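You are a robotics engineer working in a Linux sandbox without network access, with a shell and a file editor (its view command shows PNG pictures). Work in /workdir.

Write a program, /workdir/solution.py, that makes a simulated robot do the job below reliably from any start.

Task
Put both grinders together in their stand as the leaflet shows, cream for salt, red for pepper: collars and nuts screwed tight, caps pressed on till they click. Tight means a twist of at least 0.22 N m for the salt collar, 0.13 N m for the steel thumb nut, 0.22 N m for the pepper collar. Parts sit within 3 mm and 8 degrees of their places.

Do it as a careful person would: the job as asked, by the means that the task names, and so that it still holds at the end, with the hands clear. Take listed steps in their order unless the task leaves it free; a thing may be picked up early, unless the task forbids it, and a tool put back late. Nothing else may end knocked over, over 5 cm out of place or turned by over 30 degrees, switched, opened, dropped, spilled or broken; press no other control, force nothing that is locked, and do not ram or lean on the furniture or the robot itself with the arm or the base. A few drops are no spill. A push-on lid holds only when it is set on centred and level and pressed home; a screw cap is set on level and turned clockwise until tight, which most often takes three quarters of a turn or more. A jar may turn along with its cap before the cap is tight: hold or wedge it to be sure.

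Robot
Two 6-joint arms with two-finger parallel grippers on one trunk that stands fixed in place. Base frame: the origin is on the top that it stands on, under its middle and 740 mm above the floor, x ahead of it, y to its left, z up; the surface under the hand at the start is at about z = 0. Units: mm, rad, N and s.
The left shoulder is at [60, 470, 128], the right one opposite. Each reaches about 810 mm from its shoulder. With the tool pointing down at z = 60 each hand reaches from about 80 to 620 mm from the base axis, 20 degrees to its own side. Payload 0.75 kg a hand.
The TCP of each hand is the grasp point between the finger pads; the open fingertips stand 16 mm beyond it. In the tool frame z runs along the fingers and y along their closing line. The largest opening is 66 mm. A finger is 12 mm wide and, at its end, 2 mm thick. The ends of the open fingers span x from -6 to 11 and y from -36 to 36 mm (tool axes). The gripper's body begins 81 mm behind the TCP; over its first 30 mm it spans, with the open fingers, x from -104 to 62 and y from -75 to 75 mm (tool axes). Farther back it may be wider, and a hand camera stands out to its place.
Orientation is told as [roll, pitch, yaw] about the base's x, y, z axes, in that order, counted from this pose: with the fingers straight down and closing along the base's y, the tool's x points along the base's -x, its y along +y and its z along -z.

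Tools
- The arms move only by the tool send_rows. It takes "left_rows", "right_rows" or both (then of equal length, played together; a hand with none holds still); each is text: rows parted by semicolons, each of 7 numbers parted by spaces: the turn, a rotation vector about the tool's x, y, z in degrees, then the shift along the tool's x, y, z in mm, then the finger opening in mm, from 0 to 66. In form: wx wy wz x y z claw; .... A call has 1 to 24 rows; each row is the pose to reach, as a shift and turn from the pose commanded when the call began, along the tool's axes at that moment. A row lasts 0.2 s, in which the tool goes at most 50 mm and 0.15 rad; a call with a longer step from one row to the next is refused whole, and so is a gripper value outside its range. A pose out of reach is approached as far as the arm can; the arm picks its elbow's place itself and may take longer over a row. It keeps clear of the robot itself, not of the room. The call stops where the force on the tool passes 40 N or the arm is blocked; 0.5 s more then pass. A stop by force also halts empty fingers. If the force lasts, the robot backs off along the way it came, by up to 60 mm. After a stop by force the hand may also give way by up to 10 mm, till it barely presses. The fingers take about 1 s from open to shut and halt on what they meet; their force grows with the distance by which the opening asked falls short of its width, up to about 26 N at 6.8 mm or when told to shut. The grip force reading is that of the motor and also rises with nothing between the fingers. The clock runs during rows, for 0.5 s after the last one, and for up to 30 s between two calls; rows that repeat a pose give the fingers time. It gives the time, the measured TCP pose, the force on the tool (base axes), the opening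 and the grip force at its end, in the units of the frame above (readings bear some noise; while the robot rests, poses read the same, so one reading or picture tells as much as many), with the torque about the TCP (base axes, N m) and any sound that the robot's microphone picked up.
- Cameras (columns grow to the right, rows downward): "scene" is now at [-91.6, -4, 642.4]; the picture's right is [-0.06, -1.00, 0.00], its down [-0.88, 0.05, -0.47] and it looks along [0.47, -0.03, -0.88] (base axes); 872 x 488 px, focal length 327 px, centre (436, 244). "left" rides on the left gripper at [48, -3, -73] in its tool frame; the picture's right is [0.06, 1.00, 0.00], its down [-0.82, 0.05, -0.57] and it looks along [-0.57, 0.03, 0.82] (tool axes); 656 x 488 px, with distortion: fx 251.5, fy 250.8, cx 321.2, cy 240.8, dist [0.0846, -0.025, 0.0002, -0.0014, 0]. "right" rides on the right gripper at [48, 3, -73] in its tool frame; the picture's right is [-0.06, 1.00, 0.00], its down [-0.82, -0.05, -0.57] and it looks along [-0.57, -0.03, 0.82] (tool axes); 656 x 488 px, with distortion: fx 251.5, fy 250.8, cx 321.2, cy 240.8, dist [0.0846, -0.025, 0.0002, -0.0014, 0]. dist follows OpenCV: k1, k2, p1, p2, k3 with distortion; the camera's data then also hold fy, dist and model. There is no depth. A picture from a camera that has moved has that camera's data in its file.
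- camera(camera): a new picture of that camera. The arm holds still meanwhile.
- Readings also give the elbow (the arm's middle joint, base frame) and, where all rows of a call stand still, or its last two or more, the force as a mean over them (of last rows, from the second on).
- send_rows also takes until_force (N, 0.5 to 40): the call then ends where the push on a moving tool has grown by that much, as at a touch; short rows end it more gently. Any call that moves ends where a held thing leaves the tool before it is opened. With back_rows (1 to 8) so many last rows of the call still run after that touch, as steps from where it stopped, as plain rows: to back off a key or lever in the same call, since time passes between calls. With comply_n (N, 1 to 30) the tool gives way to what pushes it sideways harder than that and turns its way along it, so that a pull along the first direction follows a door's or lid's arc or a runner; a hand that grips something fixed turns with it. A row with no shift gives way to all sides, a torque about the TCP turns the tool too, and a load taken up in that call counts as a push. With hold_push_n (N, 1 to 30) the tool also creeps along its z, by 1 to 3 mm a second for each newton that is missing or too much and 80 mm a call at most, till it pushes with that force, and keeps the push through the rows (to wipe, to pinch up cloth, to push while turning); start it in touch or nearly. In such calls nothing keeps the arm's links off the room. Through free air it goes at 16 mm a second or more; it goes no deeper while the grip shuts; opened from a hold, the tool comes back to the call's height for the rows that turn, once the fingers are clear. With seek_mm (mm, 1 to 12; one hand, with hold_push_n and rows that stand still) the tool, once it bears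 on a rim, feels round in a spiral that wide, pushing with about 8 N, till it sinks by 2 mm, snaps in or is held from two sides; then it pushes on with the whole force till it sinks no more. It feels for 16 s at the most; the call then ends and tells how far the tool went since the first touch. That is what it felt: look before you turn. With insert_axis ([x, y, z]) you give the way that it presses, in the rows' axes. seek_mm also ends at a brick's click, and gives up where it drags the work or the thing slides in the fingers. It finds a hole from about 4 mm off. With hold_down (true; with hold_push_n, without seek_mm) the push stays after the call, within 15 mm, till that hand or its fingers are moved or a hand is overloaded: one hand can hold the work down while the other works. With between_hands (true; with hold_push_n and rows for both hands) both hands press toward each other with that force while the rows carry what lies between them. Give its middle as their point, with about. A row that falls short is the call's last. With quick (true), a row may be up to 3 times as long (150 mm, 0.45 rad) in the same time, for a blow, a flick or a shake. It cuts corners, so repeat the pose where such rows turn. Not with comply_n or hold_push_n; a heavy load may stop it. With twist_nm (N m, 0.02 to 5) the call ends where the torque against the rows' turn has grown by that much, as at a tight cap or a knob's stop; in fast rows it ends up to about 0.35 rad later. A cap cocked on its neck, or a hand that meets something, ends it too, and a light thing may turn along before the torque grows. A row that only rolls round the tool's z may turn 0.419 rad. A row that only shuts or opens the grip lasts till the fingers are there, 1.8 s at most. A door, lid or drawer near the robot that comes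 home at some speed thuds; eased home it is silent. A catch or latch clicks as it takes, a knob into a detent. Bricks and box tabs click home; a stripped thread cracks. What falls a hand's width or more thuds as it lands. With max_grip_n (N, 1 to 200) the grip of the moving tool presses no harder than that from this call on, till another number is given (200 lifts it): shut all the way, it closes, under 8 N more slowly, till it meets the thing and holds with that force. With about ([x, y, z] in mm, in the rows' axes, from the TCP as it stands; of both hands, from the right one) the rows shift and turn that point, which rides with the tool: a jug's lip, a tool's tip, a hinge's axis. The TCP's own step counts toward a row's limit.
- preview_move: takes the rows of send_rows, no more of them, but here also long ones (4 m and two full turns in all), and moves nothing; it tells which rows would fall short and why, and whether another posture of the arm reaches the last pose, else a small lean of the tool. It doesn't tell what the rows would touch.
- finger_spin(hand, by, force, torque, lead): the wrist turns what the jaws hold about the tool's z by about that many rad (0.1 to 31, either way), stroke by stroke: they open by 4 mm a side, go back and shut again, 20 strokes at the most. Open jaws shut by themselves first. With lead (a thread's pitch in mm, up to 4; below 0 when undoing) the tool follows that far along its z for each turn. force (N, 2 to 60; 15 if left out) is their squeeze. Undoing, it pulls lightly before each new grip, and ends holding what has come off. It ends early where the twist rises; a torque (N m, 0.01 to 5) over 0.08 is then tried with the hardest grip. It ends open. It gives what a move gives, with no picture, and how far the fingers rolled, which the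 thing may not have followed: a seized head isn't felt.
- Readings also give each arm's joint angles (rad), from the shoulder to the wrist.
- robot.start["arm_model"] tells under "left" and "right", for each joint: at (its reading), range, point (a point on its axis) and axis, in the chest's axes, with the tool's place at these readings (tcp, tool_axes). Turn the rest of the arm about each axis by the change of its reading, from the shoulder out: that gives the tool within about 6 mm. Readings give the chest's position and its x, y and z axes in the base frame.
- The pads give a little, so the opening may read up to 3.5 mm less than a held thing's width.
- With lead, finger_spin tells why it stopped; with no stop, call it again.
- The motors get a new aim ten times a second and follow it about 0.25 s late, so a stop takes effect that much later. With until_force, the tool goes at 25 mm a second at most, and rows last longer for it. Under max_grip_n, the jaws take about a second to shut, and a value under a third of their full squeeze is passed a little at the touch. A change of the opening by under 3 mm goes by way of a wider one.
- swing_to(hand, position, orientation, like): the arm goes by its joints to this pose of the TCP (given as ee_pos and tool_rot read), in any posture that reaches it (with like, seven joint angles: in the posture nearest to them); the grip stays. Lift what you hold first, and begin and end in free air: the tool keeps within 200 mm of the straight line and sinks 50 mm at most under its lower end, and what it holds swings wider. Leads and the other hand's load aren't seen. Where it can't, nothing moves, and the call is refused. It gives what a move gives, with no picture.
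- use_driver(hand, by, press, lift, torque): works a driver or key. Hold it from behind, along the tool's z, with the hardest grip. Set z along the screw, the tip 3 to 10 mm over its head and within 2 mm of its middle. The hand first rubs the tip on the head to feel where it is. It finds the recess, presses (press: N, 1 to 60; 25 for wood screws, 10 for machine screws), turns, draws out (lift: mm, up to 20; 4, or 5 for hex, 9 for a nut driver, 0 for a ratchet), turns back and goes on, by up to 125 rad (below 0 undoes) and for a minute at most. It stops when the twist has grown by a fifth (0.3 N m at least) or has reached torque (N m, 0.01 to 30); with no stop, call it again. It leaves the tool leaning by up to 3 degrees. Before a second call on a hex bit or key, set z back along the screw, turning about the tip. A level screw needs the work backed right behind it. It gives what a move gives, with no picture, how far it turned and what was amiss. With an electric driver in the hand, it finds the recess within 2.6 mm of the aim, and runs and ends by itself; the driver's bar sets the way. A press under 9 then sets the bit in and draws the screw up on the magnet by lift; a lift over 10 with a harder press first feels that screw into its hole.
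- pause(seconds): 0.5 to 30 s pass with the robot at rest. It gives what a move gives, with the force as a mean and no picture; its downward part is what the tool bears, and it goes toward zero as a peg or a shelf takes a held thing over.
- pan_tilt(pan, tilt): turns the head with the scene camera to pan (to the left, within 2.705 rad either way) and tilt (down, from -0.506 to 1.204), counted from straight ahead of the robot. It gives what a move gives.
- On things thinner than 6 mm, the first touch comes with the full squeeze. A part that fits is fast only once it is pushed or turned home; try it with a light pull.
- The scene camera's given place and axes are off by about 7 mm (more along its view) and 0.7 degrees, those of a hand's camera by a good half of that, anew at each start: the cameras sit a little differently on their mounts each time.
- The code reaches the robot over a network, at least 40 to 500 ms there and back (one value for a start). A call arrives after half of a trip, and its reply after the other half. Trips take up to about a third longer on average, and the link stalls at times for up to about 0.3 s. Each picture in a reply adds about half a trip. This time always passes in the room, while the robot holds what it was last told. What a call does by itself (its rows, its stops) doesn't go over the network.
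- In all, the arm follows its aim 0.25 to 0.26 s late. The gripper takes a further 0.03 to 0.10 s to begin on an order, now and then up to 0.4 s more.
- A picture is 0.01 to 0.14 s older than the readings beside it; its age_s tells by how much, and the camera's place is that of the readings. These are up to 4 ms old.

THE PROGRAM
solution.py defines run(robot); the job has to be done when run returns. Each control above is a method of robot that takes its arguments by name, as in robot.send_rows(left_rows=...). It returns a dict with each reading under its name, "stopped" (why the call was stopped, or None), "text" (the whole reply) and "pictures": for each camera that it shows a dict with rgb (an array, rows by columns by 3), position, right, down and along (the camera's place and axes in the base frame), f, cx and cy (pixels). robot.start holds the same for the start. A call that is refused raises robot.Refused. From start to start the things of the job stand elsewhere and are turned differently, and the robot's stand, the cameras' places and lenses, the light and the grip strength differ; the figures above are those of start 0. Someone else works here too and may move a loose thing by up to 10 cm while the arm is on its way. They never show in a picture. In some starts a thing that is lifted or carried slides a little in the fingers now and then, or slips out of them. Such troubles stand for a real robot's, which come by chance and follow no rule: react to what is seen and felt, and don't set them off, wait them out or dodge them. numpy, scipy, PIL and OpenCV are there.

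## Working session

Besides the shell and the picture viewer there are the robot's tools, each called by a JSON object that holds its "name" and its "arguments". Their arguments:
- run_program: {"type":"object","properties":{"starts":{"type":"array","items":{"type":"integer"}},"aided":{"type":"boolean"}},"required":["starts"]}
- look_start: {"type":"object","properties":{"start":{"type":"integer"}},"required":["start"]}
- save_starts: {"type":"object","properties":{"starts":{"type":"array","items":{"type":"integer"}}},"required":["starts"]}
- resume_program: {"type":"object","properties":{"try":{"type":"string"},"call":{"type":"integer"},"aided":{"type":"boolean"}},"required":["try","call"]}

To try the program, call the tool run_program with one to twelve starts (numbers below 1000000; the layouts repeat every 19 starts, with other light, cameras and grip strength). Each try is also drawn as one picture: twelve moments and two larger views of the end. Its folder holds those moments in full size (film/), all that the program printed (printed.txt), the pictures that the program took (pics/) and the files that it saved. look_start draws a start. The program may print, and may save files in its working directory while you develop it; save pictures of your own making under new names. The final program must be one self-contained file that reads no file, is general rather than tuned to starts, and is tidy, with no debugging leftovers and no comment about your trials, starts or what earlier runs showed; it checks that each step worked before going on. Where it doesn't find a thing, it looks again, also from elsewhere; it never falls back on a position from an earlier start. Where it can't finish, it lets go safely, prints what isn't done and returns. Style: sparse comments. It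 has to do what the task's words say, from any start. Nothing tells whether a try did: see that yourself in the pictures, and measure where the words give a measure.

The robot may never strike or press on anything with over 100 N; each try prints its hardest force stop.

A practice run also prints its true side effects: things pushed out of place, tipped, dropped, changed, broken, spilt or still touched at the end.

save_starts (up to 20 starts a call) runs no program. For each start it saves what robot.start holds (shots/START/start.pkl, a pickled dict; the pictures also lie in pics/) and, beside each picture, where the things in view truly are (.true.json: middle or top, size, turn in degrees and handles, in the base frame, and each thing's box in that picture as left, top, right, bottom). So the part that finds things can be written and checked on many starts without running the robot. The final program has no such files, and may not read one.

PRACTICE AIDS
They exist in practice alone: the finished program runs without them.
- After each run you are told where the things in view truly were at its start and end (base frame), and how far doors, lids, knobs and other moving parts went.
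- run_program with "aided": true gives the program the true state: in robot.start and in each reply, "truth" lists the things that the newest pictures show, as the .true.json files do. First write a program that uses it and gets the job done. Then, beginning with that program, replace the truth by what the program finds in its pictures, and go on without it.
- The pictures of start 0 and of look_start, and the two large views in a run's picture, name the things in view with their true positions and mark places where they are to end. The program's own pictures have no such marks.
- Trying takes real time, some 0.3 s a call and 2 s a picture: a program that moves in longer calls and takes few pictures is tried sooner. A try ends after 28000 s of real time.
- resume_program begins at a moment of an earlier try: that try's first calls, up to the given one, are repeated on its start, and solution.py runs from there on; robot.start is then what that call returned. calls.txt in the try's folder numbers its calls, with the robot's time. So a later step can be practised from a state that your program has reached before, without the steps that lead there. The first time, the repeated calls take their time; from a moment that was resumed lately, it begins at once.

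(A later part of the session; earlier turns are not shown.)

```bash
cd /workdir; grep -v '  go\|foot at' runs/007_start17/notes.txt | sed -n '3p;14,60p' | cut -c1-150; python3 dev/sn.py 007_start9 jar
```

```text
46 calibration [(25, np.float64(0.44), np.float64(0.8)), (32, np.float64(0.46), np.float64(1.5))] [array([-1.0, -0.2,  0.1,  2.3,  0.3, -0.6]), array(
64 pick salt jar [248.0 318.4   4.0] [ 0.2  0.1 -0.1] 0.68
69 gripped 51.00 [ 0.1 -0.8 -0.5] in hand [ 2.5  0.3 61.3] ax[-0.1 -0.2] 0.71
73 inspect 51.00 in hand [ 2.5  0.3 61.2] ax[-0.1 -0.2] 0.60 target [ 4.4 -2.2 -0.1] 0.38
74 inspect 51.00 in hand [ 2.5  0.2 61.1] ax[-0.1 -0.2] 0.64 target [ 2.5  0.8 -0.0] 0.26
76 inspect 51.00 in hand [ 2.6  0.2 61.2] ax[-0.1 -0.1] 0.66 target [ 2.2 -0.8 -0.1] 0.38
81 check jar [ -2.8   1.1 -10.4] 0.16
85 pick pepper jar [ 252.3 -357.2    4.0] [-0.5 -0.1  0.0] 0.74
90 gripped 51.00 [ 0.5 -0.7 -0.0] in hand [ 2.0  0.2 60.4] ax[-0.1 -0.3] 0.70
94 inspect 51.00 in hand [ 2.1  0.1 60.3] ax[-0.2 -0.2] 0.63 target [ 1.2 -0.4  0.2] 0.29
95 inspect 51.00 in hand [ 2.1  0.1 60.3] ax[-0.2 -0.2] 0.66 target [ 5.5  0.5 -0.1] 0.50
97 inspect 51.00 in hand [ 2.1  0.1 60.3] ax[-0.2 -0.2] 0.70 target [ 2.6  0.9 -0.1] 0.36
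102 check jar [ -2.3   2.8 -12.5] 0.12
107 pick salt seal [153.1 317.8  11.0] [0.1 0.1 0.2] 0.90
112 gripped 46.20 [ 0.5 -2.1  0.6] in hand [ 3.1 -0.2 16.4] ax[-0.1 -0.1] 0.66
116 inspect 46.20 in hand [ 3.2 -0.1 16.1] ax[0.4 1.8] 0.73 target [-5.2  3.7 -0.0] 0.18
118 inspect 46.20 in hand [ 3.2 -0.1 16.3] ax[1.0 2.8] 0.78 target [-2.0 -2.6  0.0] 0.25
123 inspect 46.20 in hand [ 3.1 -0.0 16.5] ax[1.4 3.2] 0.81 target [-2.8 -3.4  0.8] 0.18
127 check seal [-2.7  0.1 55.9] 0.24
130 preview [ 159.5 -358.0   27.7] -0.00  row 2 (row 2: the arm would meet the robot's body; short by 70.0 mm and 0.0 rad; no clear posture reaches th
130 preview [ 159.4 -358.5   27.7] -0.26  row 1, 2 (row 1: the arm would meet the robot's body; short by 4.0 mm and 0.0 rad; no clear posture reaches 
130 preview [ 159.4 -357.5   27.7] 0.26  row 2 (row 2: the arm would meet the robot's body; short by 46.0 mm and 0.0 rad; no clear posture reaches the
130 preview [ 159.2 -359.0   27.7] -0.52  row 1, 2 (row 1: the arm would meet the robot's body; short by 6.0 mm and 0.017 rad; no clear posture reache
130 preview [ 159.2 -357.0   27.7] 0.52  row 2 (row 2: the arm would meet the robot's body; short by 10.0 mm and 0.0 rad; no clear posture reaches the
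130 preview [ 158.9 -359.4   27.7] -0.79  row 1, 2 (row 1: the arm would meet the robot's body; short by 6.0 mm and 0.035 rad; no clear posture reache
133 pick pepper seal [ 157.5 -358.0   11.0] [-0.1  0.3  0.3] 0.87
138 gripped 48.00 [-0.0  0.2  0.4] in hand [ 0.7 -0.0 14.4] ax[ 0.2 -0.0] 0.78
142 inspect 47.70 in hand [ 0.7 -0.1 14.3] ax[0.2 0.0] 0.75 target [ 3.7 -5.5 -0.0] 0.10
143 inspect 47.70 in hand [ 0.8 -0.1 14.3] ax[0.2 0.0] 0.75 target [ 4.8 -3.5  0.0] 0.14
148 inspect 47.70 in hand [ 1.2 -0.0 14.9] ax[-1.7  0.2] 0.61 target [-3.3 -0.5  0.5] 0.21
152 check seal [-1.5  0.3 56.5] 0.10
156 pick salt collar [248.5 240.4   4.0] [ 0.3 -0.5  0.5] 0.77
160 gripped 49.90 [-0.4 -0.3  0.8] in hand [ 2.5  0.1 19.4] ax[ 0.3 -0.2] 0.64
164 inspect 49.90 in hand [ 2.7  0.0 19.1] ax[-0.1  0.1] 0.65 target [5.0 0.4 0.0] 0.46
166 inspect 49.90 in hand [ 2.7  0.0 19.1] ax[-0.2  0.1] 0.65 target [-0.0 -0.4  0.0] 0.36
171 inspect 49.90 in hand [ 2.7 -0.0 19.1] ax[-0.1  0.2] 0.65 target [ 2.7 -1.6  0.1] 0.60
12
```

View /workdir/pics/a.png

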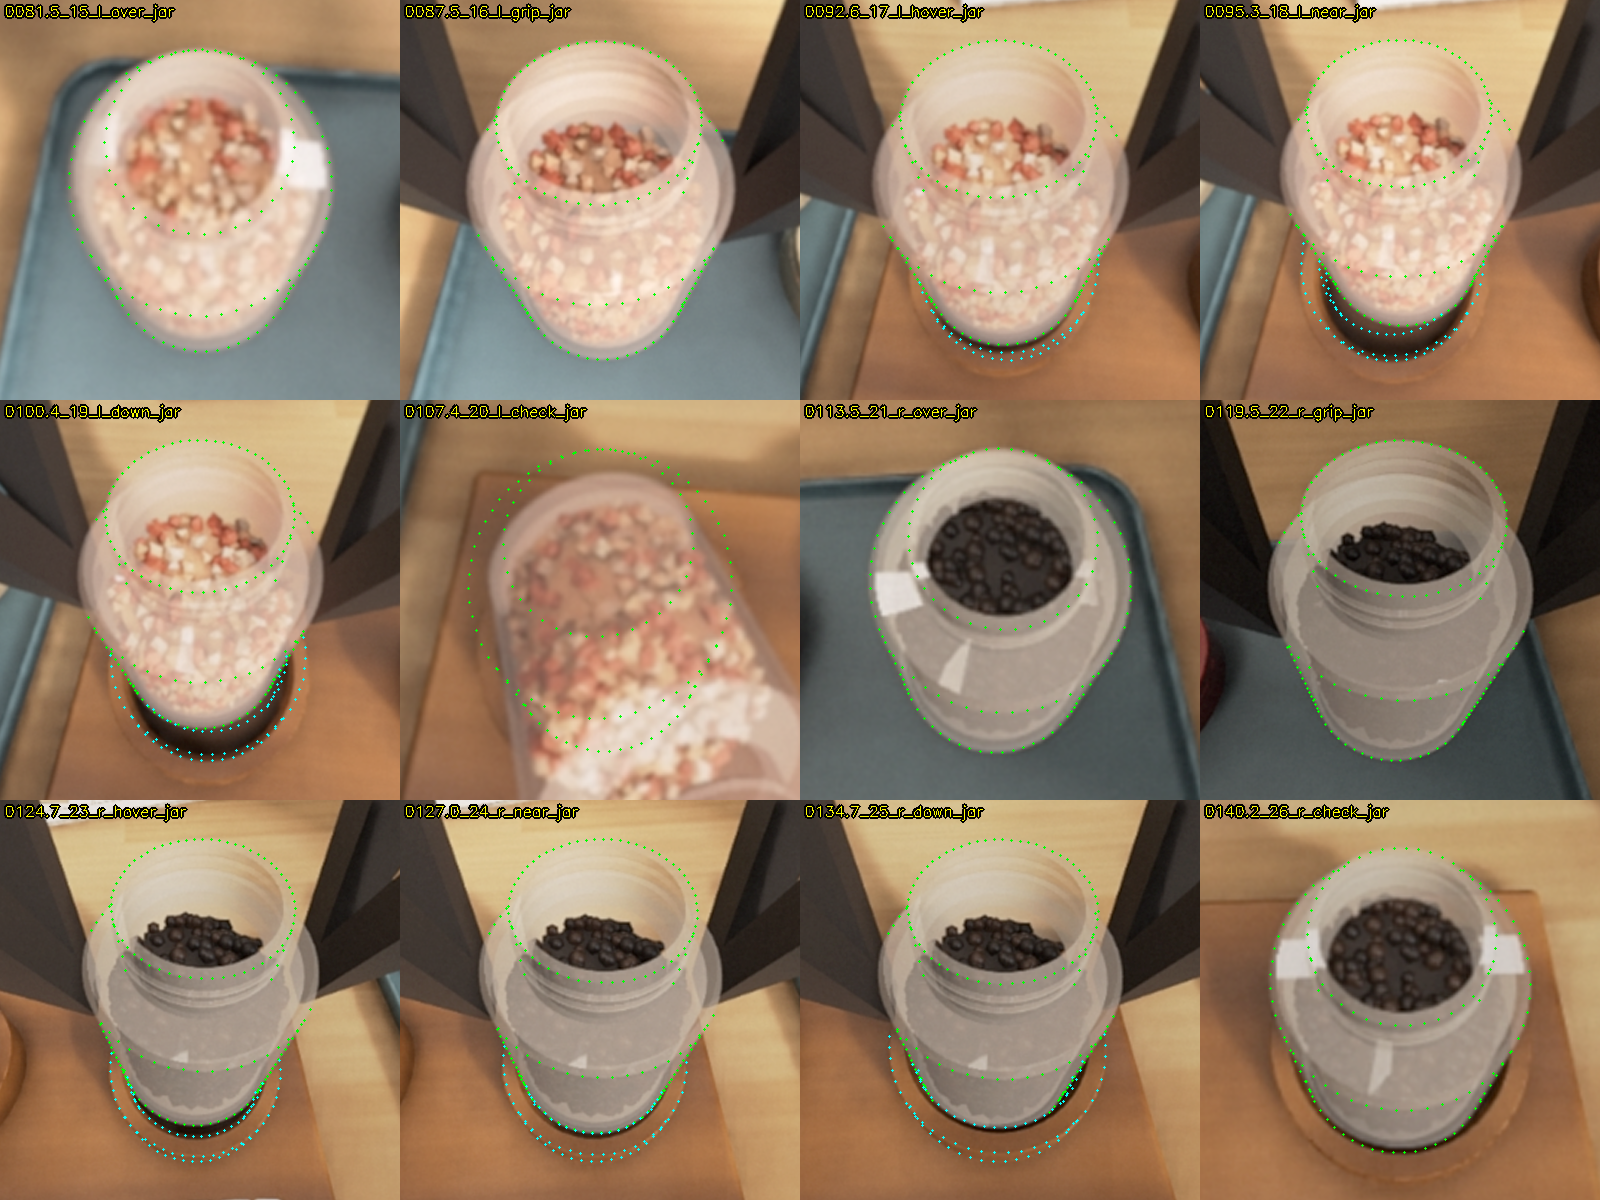

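```bash
cd /workdir; grep -v '  go\|preview' runs/007_start1/notes.txt | sed -n '14,80p' | cut -c1-130; python3 dev/sn.py 007_start1 seal,collar
```

```text
62 pick salt jar [251.5 314.6   4.0] [ 0.4 -0.1  0.2] 0.77
66 gripped 51.20 [ 0.5 -0.2  0.4] in hand [ 0.7  0.0 59.7] ax[0.2 0.0] 0.83
70 inspect 51.20 in hand [ 0.8 -0.0 59.6] ax[0.2 0.0] 0.60 target [2.9 0.8 0.0] 0.21
72 inspect 51.20 in hand [ 0.8 -0.0 59.7] ax[0.1 0.0] 0.63 target [1.6 0.3 0.0] 0.27
73 foot at 14.77 for 14
75 foot at 6.07 for 6
75 foot at 0.90 for 0
76 foot at -1.42 for -3
76 inspect 51.20 in hand [ 0.7  0.2 59.7] ax[ 0.2 -0.1] 0.66 target [ 5.4  5.1 -0.0] 0.29
80 check jar [ -2.5  -3.6 -13.2] 0.38
84 pick pepper jar [ 250.7 -360.8    4.0] [-0.0  0.0 -0.6] 0.71
88 gripped 51.20 [-0.7  0.4  0.1] in hand [ 2.6 -0.0 61.6] ax[ 0.1 -0.0] 0.81
92 inspect 51.20 in hand [ 2.8 -0.1 61.3] ax[0.1 0.1] 0.61 target [5.5 2.3 0.0] 0.26
94 inspect 51.20 in hand [ 2.8 -0.1 61.3] ax[0.1 0.1] 0.63 target [4.4 1.2 0.0] 0.23
96 foot at 14.22 for 14
97 foot at 6.79 for 6
98 foot at 0.60 for 0
98 foot at -2.90 for -3
98 inspect 51.20 in hand [ 2.7  0.0 61.5] ax[ 0.1 -0.0] 0.60 target [3.6 1.8 0.0] 0.18
102 check jar [ -2.2   0.0 -13.0] 0.32
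107 pick salt seal [156.4 314.5  11.0] [ 0.4 -0.1  0.7] 0.89
110 gripped 46.50 [ 0.3 -0.6  0.7] in hand [ 1.4 -0.1 15.7] ax[-0.1  0.0] 0.81
113 inspect 0.00 in hand [ 0.9 -0.2 15.6] ax[-0.5 -0.1] 0.18 target [-3.4  1.0 -0.3] 0.41
115 inspect 0.00 in hand [ 1.0 -0.3 15.6] ax[-0.4 -0.1] 0.18 target [ 1.6 -2.7 -0.0] 0.32
118 foot at 83.79 for 74
118 inspect 0.00 in hand [ 0.7 -0.4 15.6] ax[-0.4 -0.2] 0.20 target [ 1.4  1.3 -0.1] 0.29
121 check seal [-3.6 -2.2 53.9] 0.33
126 pick pepper seal [ 155.8 -360.6   11.0] [-0.4  0.2  0.1] 0.83
132 gripped 46.50 [ 0.7 -0.4  0.4] in hand [ 1.3  0.1 18.5] ax[ 0.6 -0.3] 0.72
136 inspect 46.50 in hand [ 1.4 -0.0 18.6] ax[ 1.0 -0.1] 0.76 target [-1.7 -0.2 -0.1] 0.21
138 inspect 46.50 in hand [ 1.3 -0.0 18.7] ax[ 1.1 -0.1] 0.75 target [-0.0  0.4  0.0] 0.18
140 foot at 75.73 for 74
141 foot at 67.53 for 66
142 foot at 65.42 for 60
142 inspect 46.50 in hand [ 1.7 -0.2 18.1] ax[2.4 0.4] 0.79 target [ 3.5 -0.2  0.0] 0.36
146 check seal [-4.1  0.4 65.2] 0.39
150 pick salt collar [251.6 236.4   4.0] [ 0.3 -0.1  0.7] 0.81
155 gripped 50.20 [-0.1 -1.4  1.0] in hand [ 0.9  0.1 20.1] ax[ 0.2 -0.5] 0.67
159 inspect 50.20 in hand [ 0.8  0.1 20.1] ax[ 0.3 -0.5] 0.59 target [-0.5 -0.4 -0.0] 0.37
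160 inspect 50.20 in hand [ 0.8  0.1 19.9] ax[ 0.4 -0.6] 0.60 target [-0.4  0.0 -0.0] 0.41
162 foot at 75.93 for 74
164 foot at 66.36 for 66
164 foot at 65.80 for 64
165 foot at 60.79 for 61
165 inspect 50.20 in hand [ 1.1 -0.0 19.8] ax[-0.0 -0.3] 0.62 target [-0.0  1.1  0.5] 0.51
17
```

View /workdir/pics/a.png

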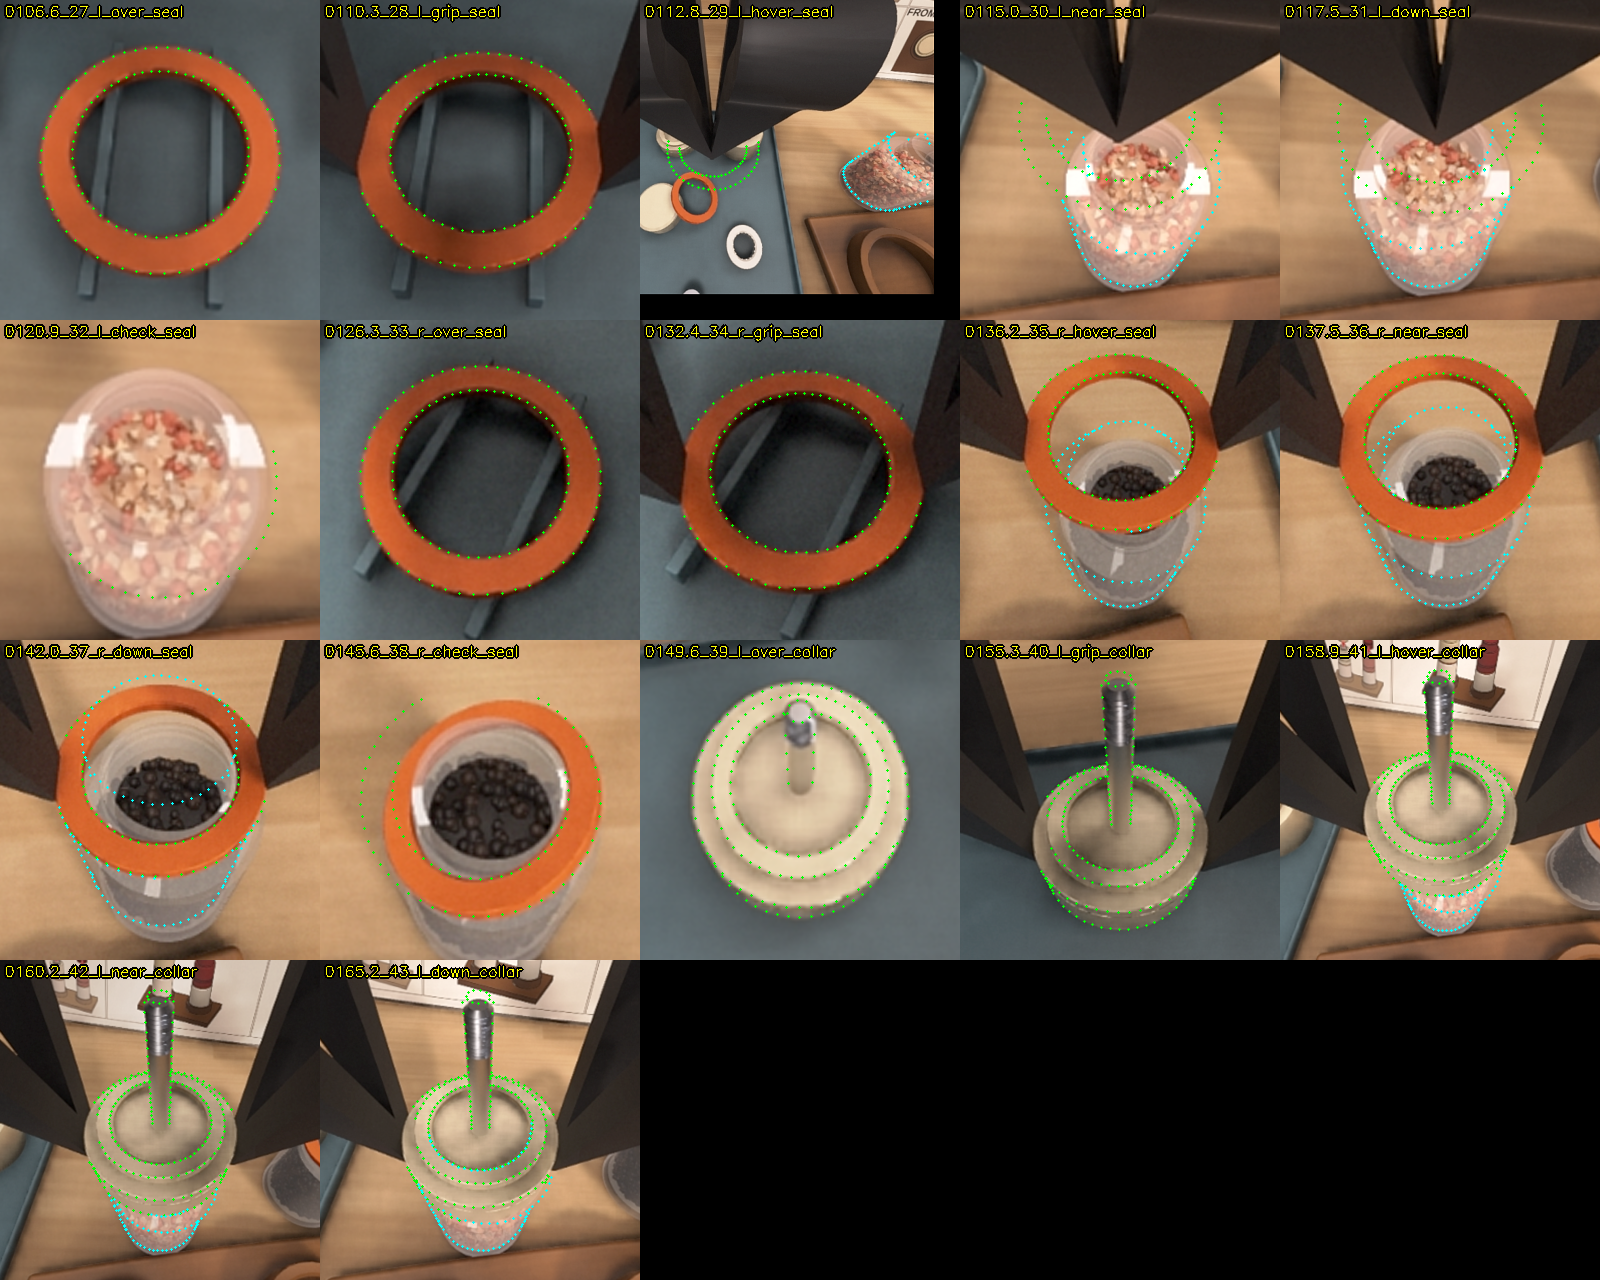

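View /workdir/runs/007_start1/film.png

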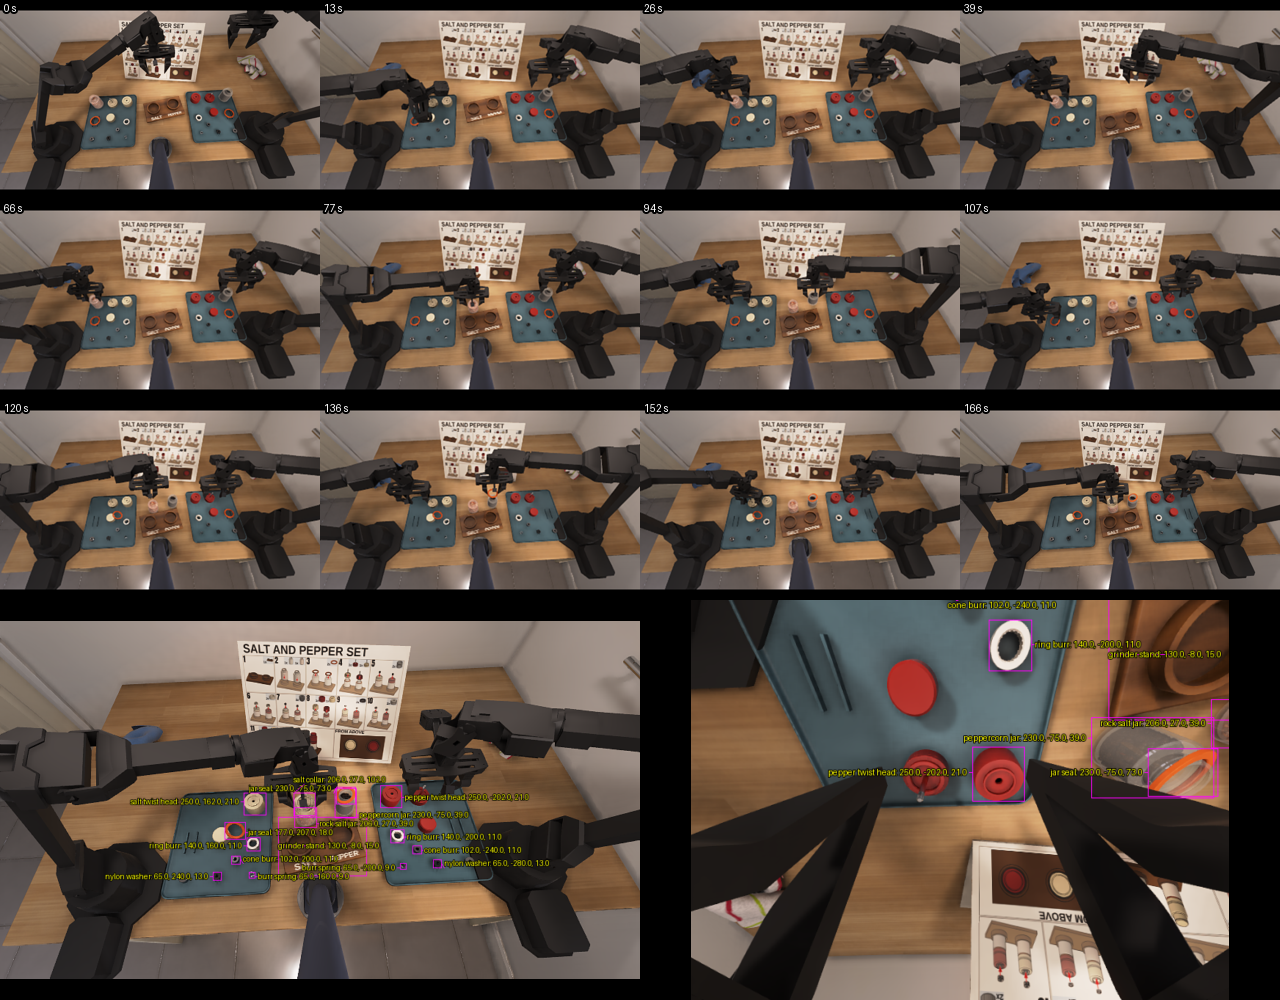

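```bash
cd /workdir; ls; ls src dev runs; wc -l src/*.py dev/*.py; cat src/a_vision.py
```

```text
__pycache__
dev
pics
runs
shots
solution.py
src
start0
dev:
ba.py
ba2.py
build.sh
e1.py
e2.py
e3.py
fing.py
fing2.py
fric.py
geo.py
kin.py
kin2.py
lib0.py
poses0.pkl
poses1.pkl
poses2.pkl
sheet.py
sn.py
tail.py
tv.py
v0.py
x1.py

runs:
002_start1
003_start2
004_start9
005_start1
005_start17
005_start9
006_start9
007_start1
007_start17
007_start9

src:
a_vision.py
b_arm.py
c_job.py
  375 src/a_vision.py
  223 src/b_arm.py
  197 src/c_job.py
   55 dev/ba.py
   71 dev/ba2.py
   34 dev/e1.py
   32 dev/e2.py
   33 dev/e3.py
   19 dev/fing.py
   59 dev/fing2.py
   17 dev/fric.py
   90 dev/geo.py
   24 dev/kin.py
   37 dev/kin2.py
   40 dev/lib0.py
   19 dev/sheet.py
   23 dev/sn.py
   45 dev/tail.py
   26 dev/tv.py
   46 dev/v0.py
    7 dev/x1.py
 1472 total
"""Assembles the salt and the pepper grinder in their stand, in the leaflet's order.

Every part is a body of revolution, so it is found and measured by fitting its outline to the
hand cameras' pictures. The same fits calibrate the arms, whose readings are some degrees off.
Units: mm, rad, N. Poses are 4 x 4 matrices in the base frame.
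"""
import cv2
import numpy as np
from scipy.optimize import linear_sum_assignment
from scipy.spatial.transform import Rotation

cv2.setNumThreads(1)
X, Y, Z = np.eye(3)
DOWN = np.diag([-1., 1, -1])
norm = np.linalg.norm

# Edge circles (radius, height) and solid tubes (inner radius, outer radius, bottom, top).
SHAPES = {
    'well': ([(32.9, 12), (32.8, 29.5), (26.9, 28), (26.9, 12.3)], [(27, 32.8, 12, 29.5)]),
    'jar': ([(26, .8), (26, 59.5), (16.8, 77.8)], [(0, 26, 0, 59.5), (0, 16.8, 59.5, 78)]),
    'seal': ([(24.4, 3.5), (18.1, 3.3)], [(18.1, 24.4, 0, 3.5)]),
    'collar': ([(25.3, 0), (25.4, 16.2), (20.5, 20.5), (16.3, 20.3), (2.2, 60.8)],
               [(0, 25.35, 0, 16.2), (16.3, 20.5, 16.2, 20.4), (0, 2.85, 16.2, 60.8)]),
    'spring': ([(5.6, 1), (5.6, 9), (4.1, 9.5)], [(4.1, 5.7, 0, 9.6)]),
    'ring': ([(14.9, 0), (15, 12.6), (9.1, 12.2)], [(9.1, 15, 0, 12.6)]),
    'cone': ([(8.6, 13.4), (3.8, 13.2)], [(3.8, 8.6, 7, 13.4)]),
    'head': ([(25.35, 0), (24.7, 30.4), (16.3, 34), (14.2, 34), (3.2, 29.8)],
             [(3.2, 25.35, 0, 30), (14.2, 16.3, 30, 34)]),
    'washer': ([(8.9, 3.8), (3.7, 3.8)], [(3.7, 8.9, 0, 3.9)]),
    'nut': ([(10.5, .5), (10.4, 10.1), (3.15, 10.2)], [(3.15, 10.3, 0, 10.2)]),
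    'cap': ([(20.4, 0), (20.5, 19.7)], [(0, 20.5, 0, 19.7), (0, 18.7, 19.7, 22.3)]),
}
# Hues as log(red / green), log(blue / green), and how far they may stray.
HUES = {'cream': (.08, -.17, .3), 'red': (1., -.15, .5), 'orange': (.8, -.8, .45), 'grey': (.02, 0, .3),
        'wood': (.42, -.4, .33), 'salt': (.2, -.07, .3), 'pepper': (.08, -.1, .35)}

# Given place and axes of each hand's camera in its tool frame.
MOUNTS = {'left': ([48, -3, -73], [[.058, -.8167, -.5742], [.9983, .0475, .0334], [0, -.5751, .8181]]),
          'right': ([48, 3, -72.3], [[-.0608, -.8166, -.574], [.9981, -.0498, -.0349], [0, -.575, .8181]])}
# Corners of a finger in the tool frame, y counted from half the opening; the first two are its tip.
FINGER = np.array([[8.16, .23, 17.52], [-1.79, -.14, 16.47], [-24.4, 6.24, -44.53], [-26, 8, -56], [0, 60, -70],
                   [28, 60, -42], [28, 22, -42], [17.95, 24.97, -34.6]])
TIP = 17.


def turn(vector):
    return cv2.Rodrigues(np.asarray(vector, float))[0]


def turn_of(R):
    return Rotation.from_matrix(R).as_rotvec()


def pose(position=(0, 0, 0), R=np.eye(3)):
    T = np.eye(4)
    T[:3, :3], T[:3, 3] = R, position
    return T


def inverse(T):
    return pose(-T[:3, :3].T @ T[:3, 3], T[:3, :3].T)


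def apply(T, points):
    return points @ T[:3, :3].T + T[:3, 3]


def gap(T, origin):
    """Shift and turn, in base axes, that lead from origin to T."""
    return np.r_[T[:3, 3] - origin[:3, 3], turn_of(T[:3, :3] @ origin[:3, :3].T)]


def moved(T, step):
    return pose(T[:3, 3] + step[:3], turn(step[3:]) @ T[:3, :3])


def shifted(T, shift):
    return pose(T[:3, 3] + shift, T[:3, :3])


def grid(*axes):
    return np.stack(np.meshgrid(*axes, indexing='ij'), -1).reshape(-1, len(axes)).astype(float)


def span(reach, step):
    n = int(round(reach / step))
    return np.arange(-n, n + 1) * step


class Body:
    """A part: the middle of its foot and its axis."""

    def __init__(self, kind, hue, at=(0, 0, 0), axis=Z):
        self.kind, self.hue, self.at, self.axis = kind, hue, np.array(at, float), np.array(axis, float)
        self.circles, self.tubes = SHAPES[kind]
        self.radius = max(tube[1] for tube in self.tubes)
        self.height = max(tube[3] for tube in self.tubes)

    def copy(self, at=None, axis=None):
        return Body(self.kind, self.hue, self.at if at is None else at, self.axis if axis is None else axis)

    def carried(self, T):
        return self.copy(apply(T, self.at), T[:3, :3] @ self.axis)

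    def point(self, height):
        return self.at + height * self.axis

    def spokes(self, angles):
        u = np.cross(self.axis, X if abs(self.axis[0]) < .9 else Y)
        u /= norm(u)
        return np.outer(np.cos(angles), u) + np.outer(np.sin(angles), np.cross(self.axis, u))


def hidden(points, eye, bodies):
    """Which points a body screens from the eye."""
    out = np.zeros(len(points), bool)
    rays = eye - points
    for body in bodies:
        rel = points - body.at
        z, dz = rel @ body.axis, rays @ body.axis
        dz = np.where(abs(dz) < 1e-6, 1e-6, dz)
        r, dr = rel - np.outer(z, body.axis), rays - np.outer(dz, body.axis)
        a, b, c = (dr * dr).sum(1) + 1e-9, (r * dr).sum(1), (r * r).sum(1)
        for inner, outer, bottom, top in body.tubes:
            ta, tb = (bottom + .4 - z) / dz, (top - .4 - z) / dz
            t0, t1 = np.maximum(np.minimum(ta, tb), 0), np.minimum(np.maximum(ta, tb), 1)
            near, first, last = ((a * t + 2 * b) * t + c for t in (np.clip(-b / a, t0, t1), t0, t1))
            out |= (t1 > t0) & (near < (outer - .4) ** 2) & (np.maximum(first, last) > (inner and inner + .4) ** 2)
    return out


class View:
    """A picture with the pose of its camera."""

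    def __init__(self, picture):
        self.given = pose(picture['position'],
                          Rotation.from_matrix(np.c_[picture['right'], picture['down'], picture['along']]).as_matrix())
        self.T = self.given
        self.focal = np.array([picture['f'], picture.get('fy', picture['f'])])
        self.centre = np.array([picture['cx'], picture['cy']])
        self.lens = picture.get('dist', np.zeros(5))[:4]
        self.image = cv2.GaussianBlur(picture['rgb'], (0, 0), .6)
        self.mask = np.ones(self.image.shape[:2], np.uint8)
        self.mask[5:-5, 5:-5] = 0
        soft = cv2.GaussianBlur(picture['rgb'].astype(np.float32), (0, 0), 1.1)
        gx, gy = cv2.Sobel(soft, -1, 1, 0, scale=1 / 8), cv2.Sobel(soft, -1, 0, 1, scale=1 / 8)
        xx, yy, xy = (gx * gx).sum(2), (gy * gy).sum(2), (gx * gy).sum(2)
        self.grain = max(float(np.sqrt(np.median(xx + yy))), .6)
        # Direction of the edges as a doubled angle, its length saturating with contrast.
        self.flow = (np.dstack([xx - yy, 2 * xy]) / (xx + yy + (4 * self.grain) ** 2)[..., None] * 127 + 128).astype(np.uint8)

    @property
    def eye(self):
        return self.T[:3, 3]

    def pixels(self, local):
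        z = np.maximum(local[..., 2], 1)
        x, y = local[..., 0] / z, local[..., 1] / z
        k1, k2, p1, p2 = self.lens
        rr = np.minimum(x * x + y * y, 2.8)
        bulge = 1 + rr * (k1 + rr * k2)
        return np.stack([x * bulge + 2 * p1 * x * y + p2 * (rr + 2 * x * x),
                         y * bulge + 2 * p2 * x * y + p1 * (rr + 2 * y * y)], -1) * self.focal + self.centre

    def project(self, points):
        return self.pixels((points - self.eye) @ self.T[:3, :3])

    def shows(self, uv):
        uv = np.clip(uv, 0, np.array(self.mask.shape[::-1]) - 1).astype(int)
        return self.mask[uv[..., 1], uv[..., 0]] == 0

    def sample(self, uv, image=None):
        """Values at a two-dimensional array of pixels."""
        image = self.image if image is None else image
        return cv2.remap(image, uv.astype(np.float32), None, cv2.INTER_LINEAR, borderMode=cv2.BORDER_REPLICATE).astype(np.float32)

    def mask_fingers(self, mount, opening):
        cover = np.zeros_like(self.mask)
        for side in (-1, 1):
            corners = (FINGER + Y * opening / 2) * [1, side, 1]
            rim = np.concatenate([np.linspace(a, b, 8) for a, b in zip(corners, np.roll(corners, -1, 0))])
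            cv2.fillPoly(cover, [self.pixels(apply(inverse(mount), rim)).round().astype(np.int32)], 1)
        self.mask |= cv2.dilate(cover, np.ones((7, 7), np.uint8))
        self.mask[380:] = 1

    def outline(self, bodies, others=(), pitch=3., clip=True):
        """Visible edge points of the bodies and the edges' directions there."""
        points, tangents = [], []
        for body in bodies:
            sight = self.eye - body.point(body.height / 2)
            density = self.focal[0] / norm(sight) / pitch
            for radius, height in body.circles:
                n = int(np.clip(2 * np.pi * radius * density, 8, 240 / pitch))
                spokes = body.spokes(np.arange(n) * 2 * np.pi / n)
                points.append(body.point(height) + radius * spokes)
                tangents.append(np.cross(body.axis, spokes))
            aside = sight - (sight @ body.axis) * body.axis
            far = norm(aside)
            for _, radius, bottom, top in body.tubes:
                n = min(int((top - bottom - 2) * density * far / norm(sight)), 20)
                if far > 1.3 * radius and n > 1:
                    for side in (-1, 1):
                        spoke = turn(body.axis * side * np.arccos(radius / far)) @ aside / far
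                        points.append(body.at + radius * spoke + np.outer(np.linspace(bottom + 1, top - 1, n), body.axis))
                        tangents.append(np.tile(body.axis, (n, 1)))
        points, tangents = np.concatenate(points), np.concatenate(tangents)
        keep = ~hidden(points, self.eye, [*bodies, *others])
        if clip:
            keep &= self.shows(self.project(points))
        return points[keep], tangents[keep]

    def normals(self, points, tangents):
        uv = self.project(points)
        along = self.project(points + .05 * tangents) - uv
        along /= norm(along, axis=1)[:, None] + 1e-9
        return uv, along, along[:, ::-1] * [1, -1]

    def agreement(self, points, tangents, shifts):
        """For each shift of the points: how well the picture's edges follow them, and how many show."""
        if not len(points):
            return np.zeros((2, len(shifts)))
        nx, ny = self.normals(points, tangents)[2].T
        R = self.T[:3, :3]
        uv = self.pixels(((points - self.eye) @ R).astype(np.float32) + (shifts @ R).astype(np.float32)[:, None])
        flow, seen = (self.sample(uv, self.flow) - 127.5) / 127, self.shows(uv)
        return np.array([((flow[..., 0] * (nx * nx - ny * ny) + flow[..., 1] * 2 * nx * ny) * seen).sum(1), seen.sum(1)])

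    def edges(self, points, tangents, reach):
        """Pixels from each point to the edge beside it, that edge's weight, and pixels per mm."""
        uv, along, across = self.normals(points, tangents)
        steps = np.arange(-reach - 1.5, reach + 1.6, .5)
        line = uv[:, None] + steps[:, None] * across[:, None]
        profile = sum(self.sample(line + k * along[:, None]) for k in (-1.2, 0, 1.2)) / 3
        slope, steps = norm(profile[:, 4:] - profile[:, :-4], axis=2) / 2, steps[2:-2]
        peaks = (slope[:, 1:-1] >= slope[:, :-2]) & (slope[:, 1:-1] > slope[:, 2:])
        k = np.argmax(peaks * np.sqrt(slope[:, 1:-1]) * np.exp(-(steps[1:-1] / reach) ** 2), 1) + 1
        a, b, c = (slope[np.arange(len(k)), k + i] for i in (-1, 0, 1))
        offset = steps[k] + np.clip(.25 * (a - c) / np.minimum(a - 2 * b + c, -1e-6), -.5, .5)
        rate = np.stack([((self.project(points + .05 * e) - uv) * across).sum(1) / .05 for e in (X, Y, Z)], 1)
        return offset, np.clip(b / self.grain / 6 - .2, 0, 1) * peaks.any(1), rate

    def colour(self, body):
        """Median colour of the body's widest upper face, or None where it is out of sight."""
        inner, outer, _, top = max(body.tubes, key=lambda tube: tube[1])
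        inner = max([inner] + [tube[1] for tube in body.tubes if tube[3] > top and tube[1] < outer - 3])
        spokes = body.spokes(np.arange(24) * np.pi / 12)
        uv = self.project(body.point(top) + (inner + outer) / 2 * spokes)
        uv = uv[self.shows(uv)]
        return np.median(self.sample(uv[None])[0], 0) + 4 if len(uv) > 3 else None


def off_colour(views, body):
    """0 where the body shows its own hue, growing with the difference."""
    colours = [c for c in (view.colour(body) for view in views) if c is not None]
    if not colours:
        return 1.
    r, g, b = np.median(colours, 0)
    red, blue, slack = HUES[body.hue]
    return max(np.hypot(np.log(r / g) - red, np.log(b / g) - blue) / slack - 1, 0)


def match(views, bodies, shifts, others=(), pitch=4.):
    """Score, up to 1, of the bodies at each of these shifts."""
    total = sum(view.agreement(*view.outline(bodies, others, pitch, clip=False), shifts) for view in views)
    return total[0] / (np.maximum(total[1], .6 * total[1].max()) + 8)


def fit(views, bodies, spread, lean=1e-4, others=(), reaches=(3, 2, 2, 1.5, 1.5), start=np.zeros(3)):
    """Moves the bodies as one onto the pictures' edges, starting from the shift `start`.

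    spread (mm, three values or a covariance) and lean (rad) tell how far they may be off.
    Returns the new bodies, the share of their outline that was found, and the information on the shift.
    """
    prior = np.eye(6) / lean ** 2
    prior[:3, :3] = np.linalg.inv(spread) if np.ndim(spread) == 2 else np.diag(1. / np.square(spread))
    pivot = bodies[0].point(bodies[0].height / 2)
    state, found, H = np.r_[start, 0, 0, 0.], 0., np.zeros((6, 6))

    def placed():
        T = moved(pose(pivot), state) @ pose(-pivot)
        return [body.carried(T) for body in bodies]

    for reach in reaches:
        rows = []
        for view in views:
            points, tangents = view.outline(placed(), others)
            if len(points):
                offset, weight, rate = view.edges(points, tangents, reach)
                rows.append(np.c_[offset, weight, rate, np.cross(points - pivot - state[:3], rate)])
        if not rows:
            return bodies, 0., H[:3, :3]
        rows = np.concatenate(rows)
        offset, weight, A, step = rows[:, 0], rows[:, 1], rows[:, 2:], np.zeros(6)
        for _ in range(3):
            w = weight / (1 + ((offset - A @ step) / (reach / 3)) ** 2)
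            H = A.T @ (A * w[:, None])
            step = np.linalg.solve(H + prior, A.T @ (w * offset) - prior @ state)
        state = state + step
        found = (weight * np.exp(-.5 * ((offset - A @ step) / .7) ** 2)).sum() / (len(rows) + 6)
    return placed(), found, H[:3, :3]


def sight(views, body, reach, depth=0., others=()):
    """Looks for the body within reach of where it is thought to be; returns it, its score and information."""
    step = float(np.clip(reach / 10, 1, 2))
    shifts = grid(span(reach, step), span(reach, step), [-depth, 0, depth] if depth > 3 else [0])
    start = shifts[np.argmax(match(views, [body], shifts, others))]
    (body,), score, information = fit(views, [body], (reach, reach, max(depth, .2)), others=others, start=start)
    return body, score - off_colour(views, body), information


def search(views, body, low, high, levels, others=(), count=4):
    """The likeliest places of the body within a rectangle, best first, as (score, body)."""
    step = 1.5 if body.radius < 12 else 2.5
    shifts = grid(span(21, step), span(21, step), [0])
    peaks = []
    for at in grid(*(np.arange(a + 20, b + 20, 42) for a, b in zip(low, high)), levels):
        near = [view for view in views if view.shows(view.project(at + grid([-20, 20], [-20, 20], [0]))).any()]
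        if near:
            scores = match(near, [body.copy(at)], shifts, pitch=5)
            peak = body.copy(at + shifts[scores.argmax()])
            if all(norm((peak.at - other.at)[:2]) > .8 * (body.radius + other.radius) for other in others):
                peaks.append((scores.max() - off_colour(near, peak), peak))
    found = []
    for _, peak in sorted(peaks, key=lambda item: -item[0]):
        if all(norm((peak.at - other.at)[:2]) > body.radius for _, other in found):
            (peak,), score, _ = fit(views, [peak], (3, 3, 8), others=others)
            found.append((score - off_colour(views, peak), peak))
            if len(found) == count:
                break
    return sorted(found, key=lambda item: -item[0])


def find_mount(view, mount, opening):
    """The camera's true pose in the tool frame, from the edges of the fingers in its picture."""
    points, tangents, dark = [], [], []
    for side in (-1, 1):
        corners = (FINGER + Y * opening / 2) * [1, side, 1]
        for a, b, shares in ((0, 1, np.linspace(.2, .8, 8)), (1, 2, np.linspace(.05, .9, 30)), (0, 7, np.linspace(.05, .85, 20))):
            edge = corners[b] - corners[a]
            points += [corners[a] + share * edge for share in shares]
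            tangents += [edge / norm(edge)] * len(shares)
            dark += [side if b == 7 else -side] * len(shares)
    points, tangents = np.array(points), np.array(tangents)
    view.T = mount
    light, across = np.log(view.image.sum(2, dtype=np.float32) + 30), 1.5 * view.normals(points, tangents)[2]
    shifts = grid(span(9, .75), span(9, .75), span(10.5, .75))
    uv = view.project(points - shifts[:, None])
    contrast = (view.sample(uv + across, light) - view.sample(uv - across, light)) * dark
    state = np.r_[shifts[np.clip(contrast, -.3, .3).mean(1).argmax()], 0, 0, 0]
    prior = np.diag([1 / 3 ** 2] * 3 + [1 / .004 ** 2] * 3)
    for reach in (3, 2, 2, 1.5, 1.5):
        view.T = moved(mount, state)
        offset, weight, rate = view.edges(points, tangents, reach)
        A = -np.c_[rate, np.cross(points - view.eye, rate)]
        w = 4 * weight / (1 + (4 * offset / reach) ** 2)
        state = state + np.linalg.solve(A.T @ (A * w[:, None]) + prior, A.T @ (w * offset) - prior @ state)
    return moved(mount, state), np.mean((abs(offset) < .8) & (weight > .3))


def identify(views, bodies, low, high, levels, others=(), least=.3):
    """Searches for several bodies at once, so that each place goes to the one that fits it best."""
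    places, table = [], {}
    for i, body in enumerate(bodies):
        for score, found in search(views, body, low, high, levels, others):
            j = next((j for j, place in enumerate(places) if norm((place.at - found.at)[:2]) < .8 * (place.radius + found.radius)), len(places))
            if j == len(places):
                places.append(found)
            if score > table.get((i, j), (least,))[0]:
                table[i, j] = score, found
    gains = np.zeros((len(bodies), len(places)))
    for key, (score, _) in table.items():
        gains[key] = score - least
    chosen = dict(zip(*linear_sum_assignment(gains, maximize=True)))
    return [table.get((i, chosen.get(i)), (0, None)) for i in range(len(bodies))]
```

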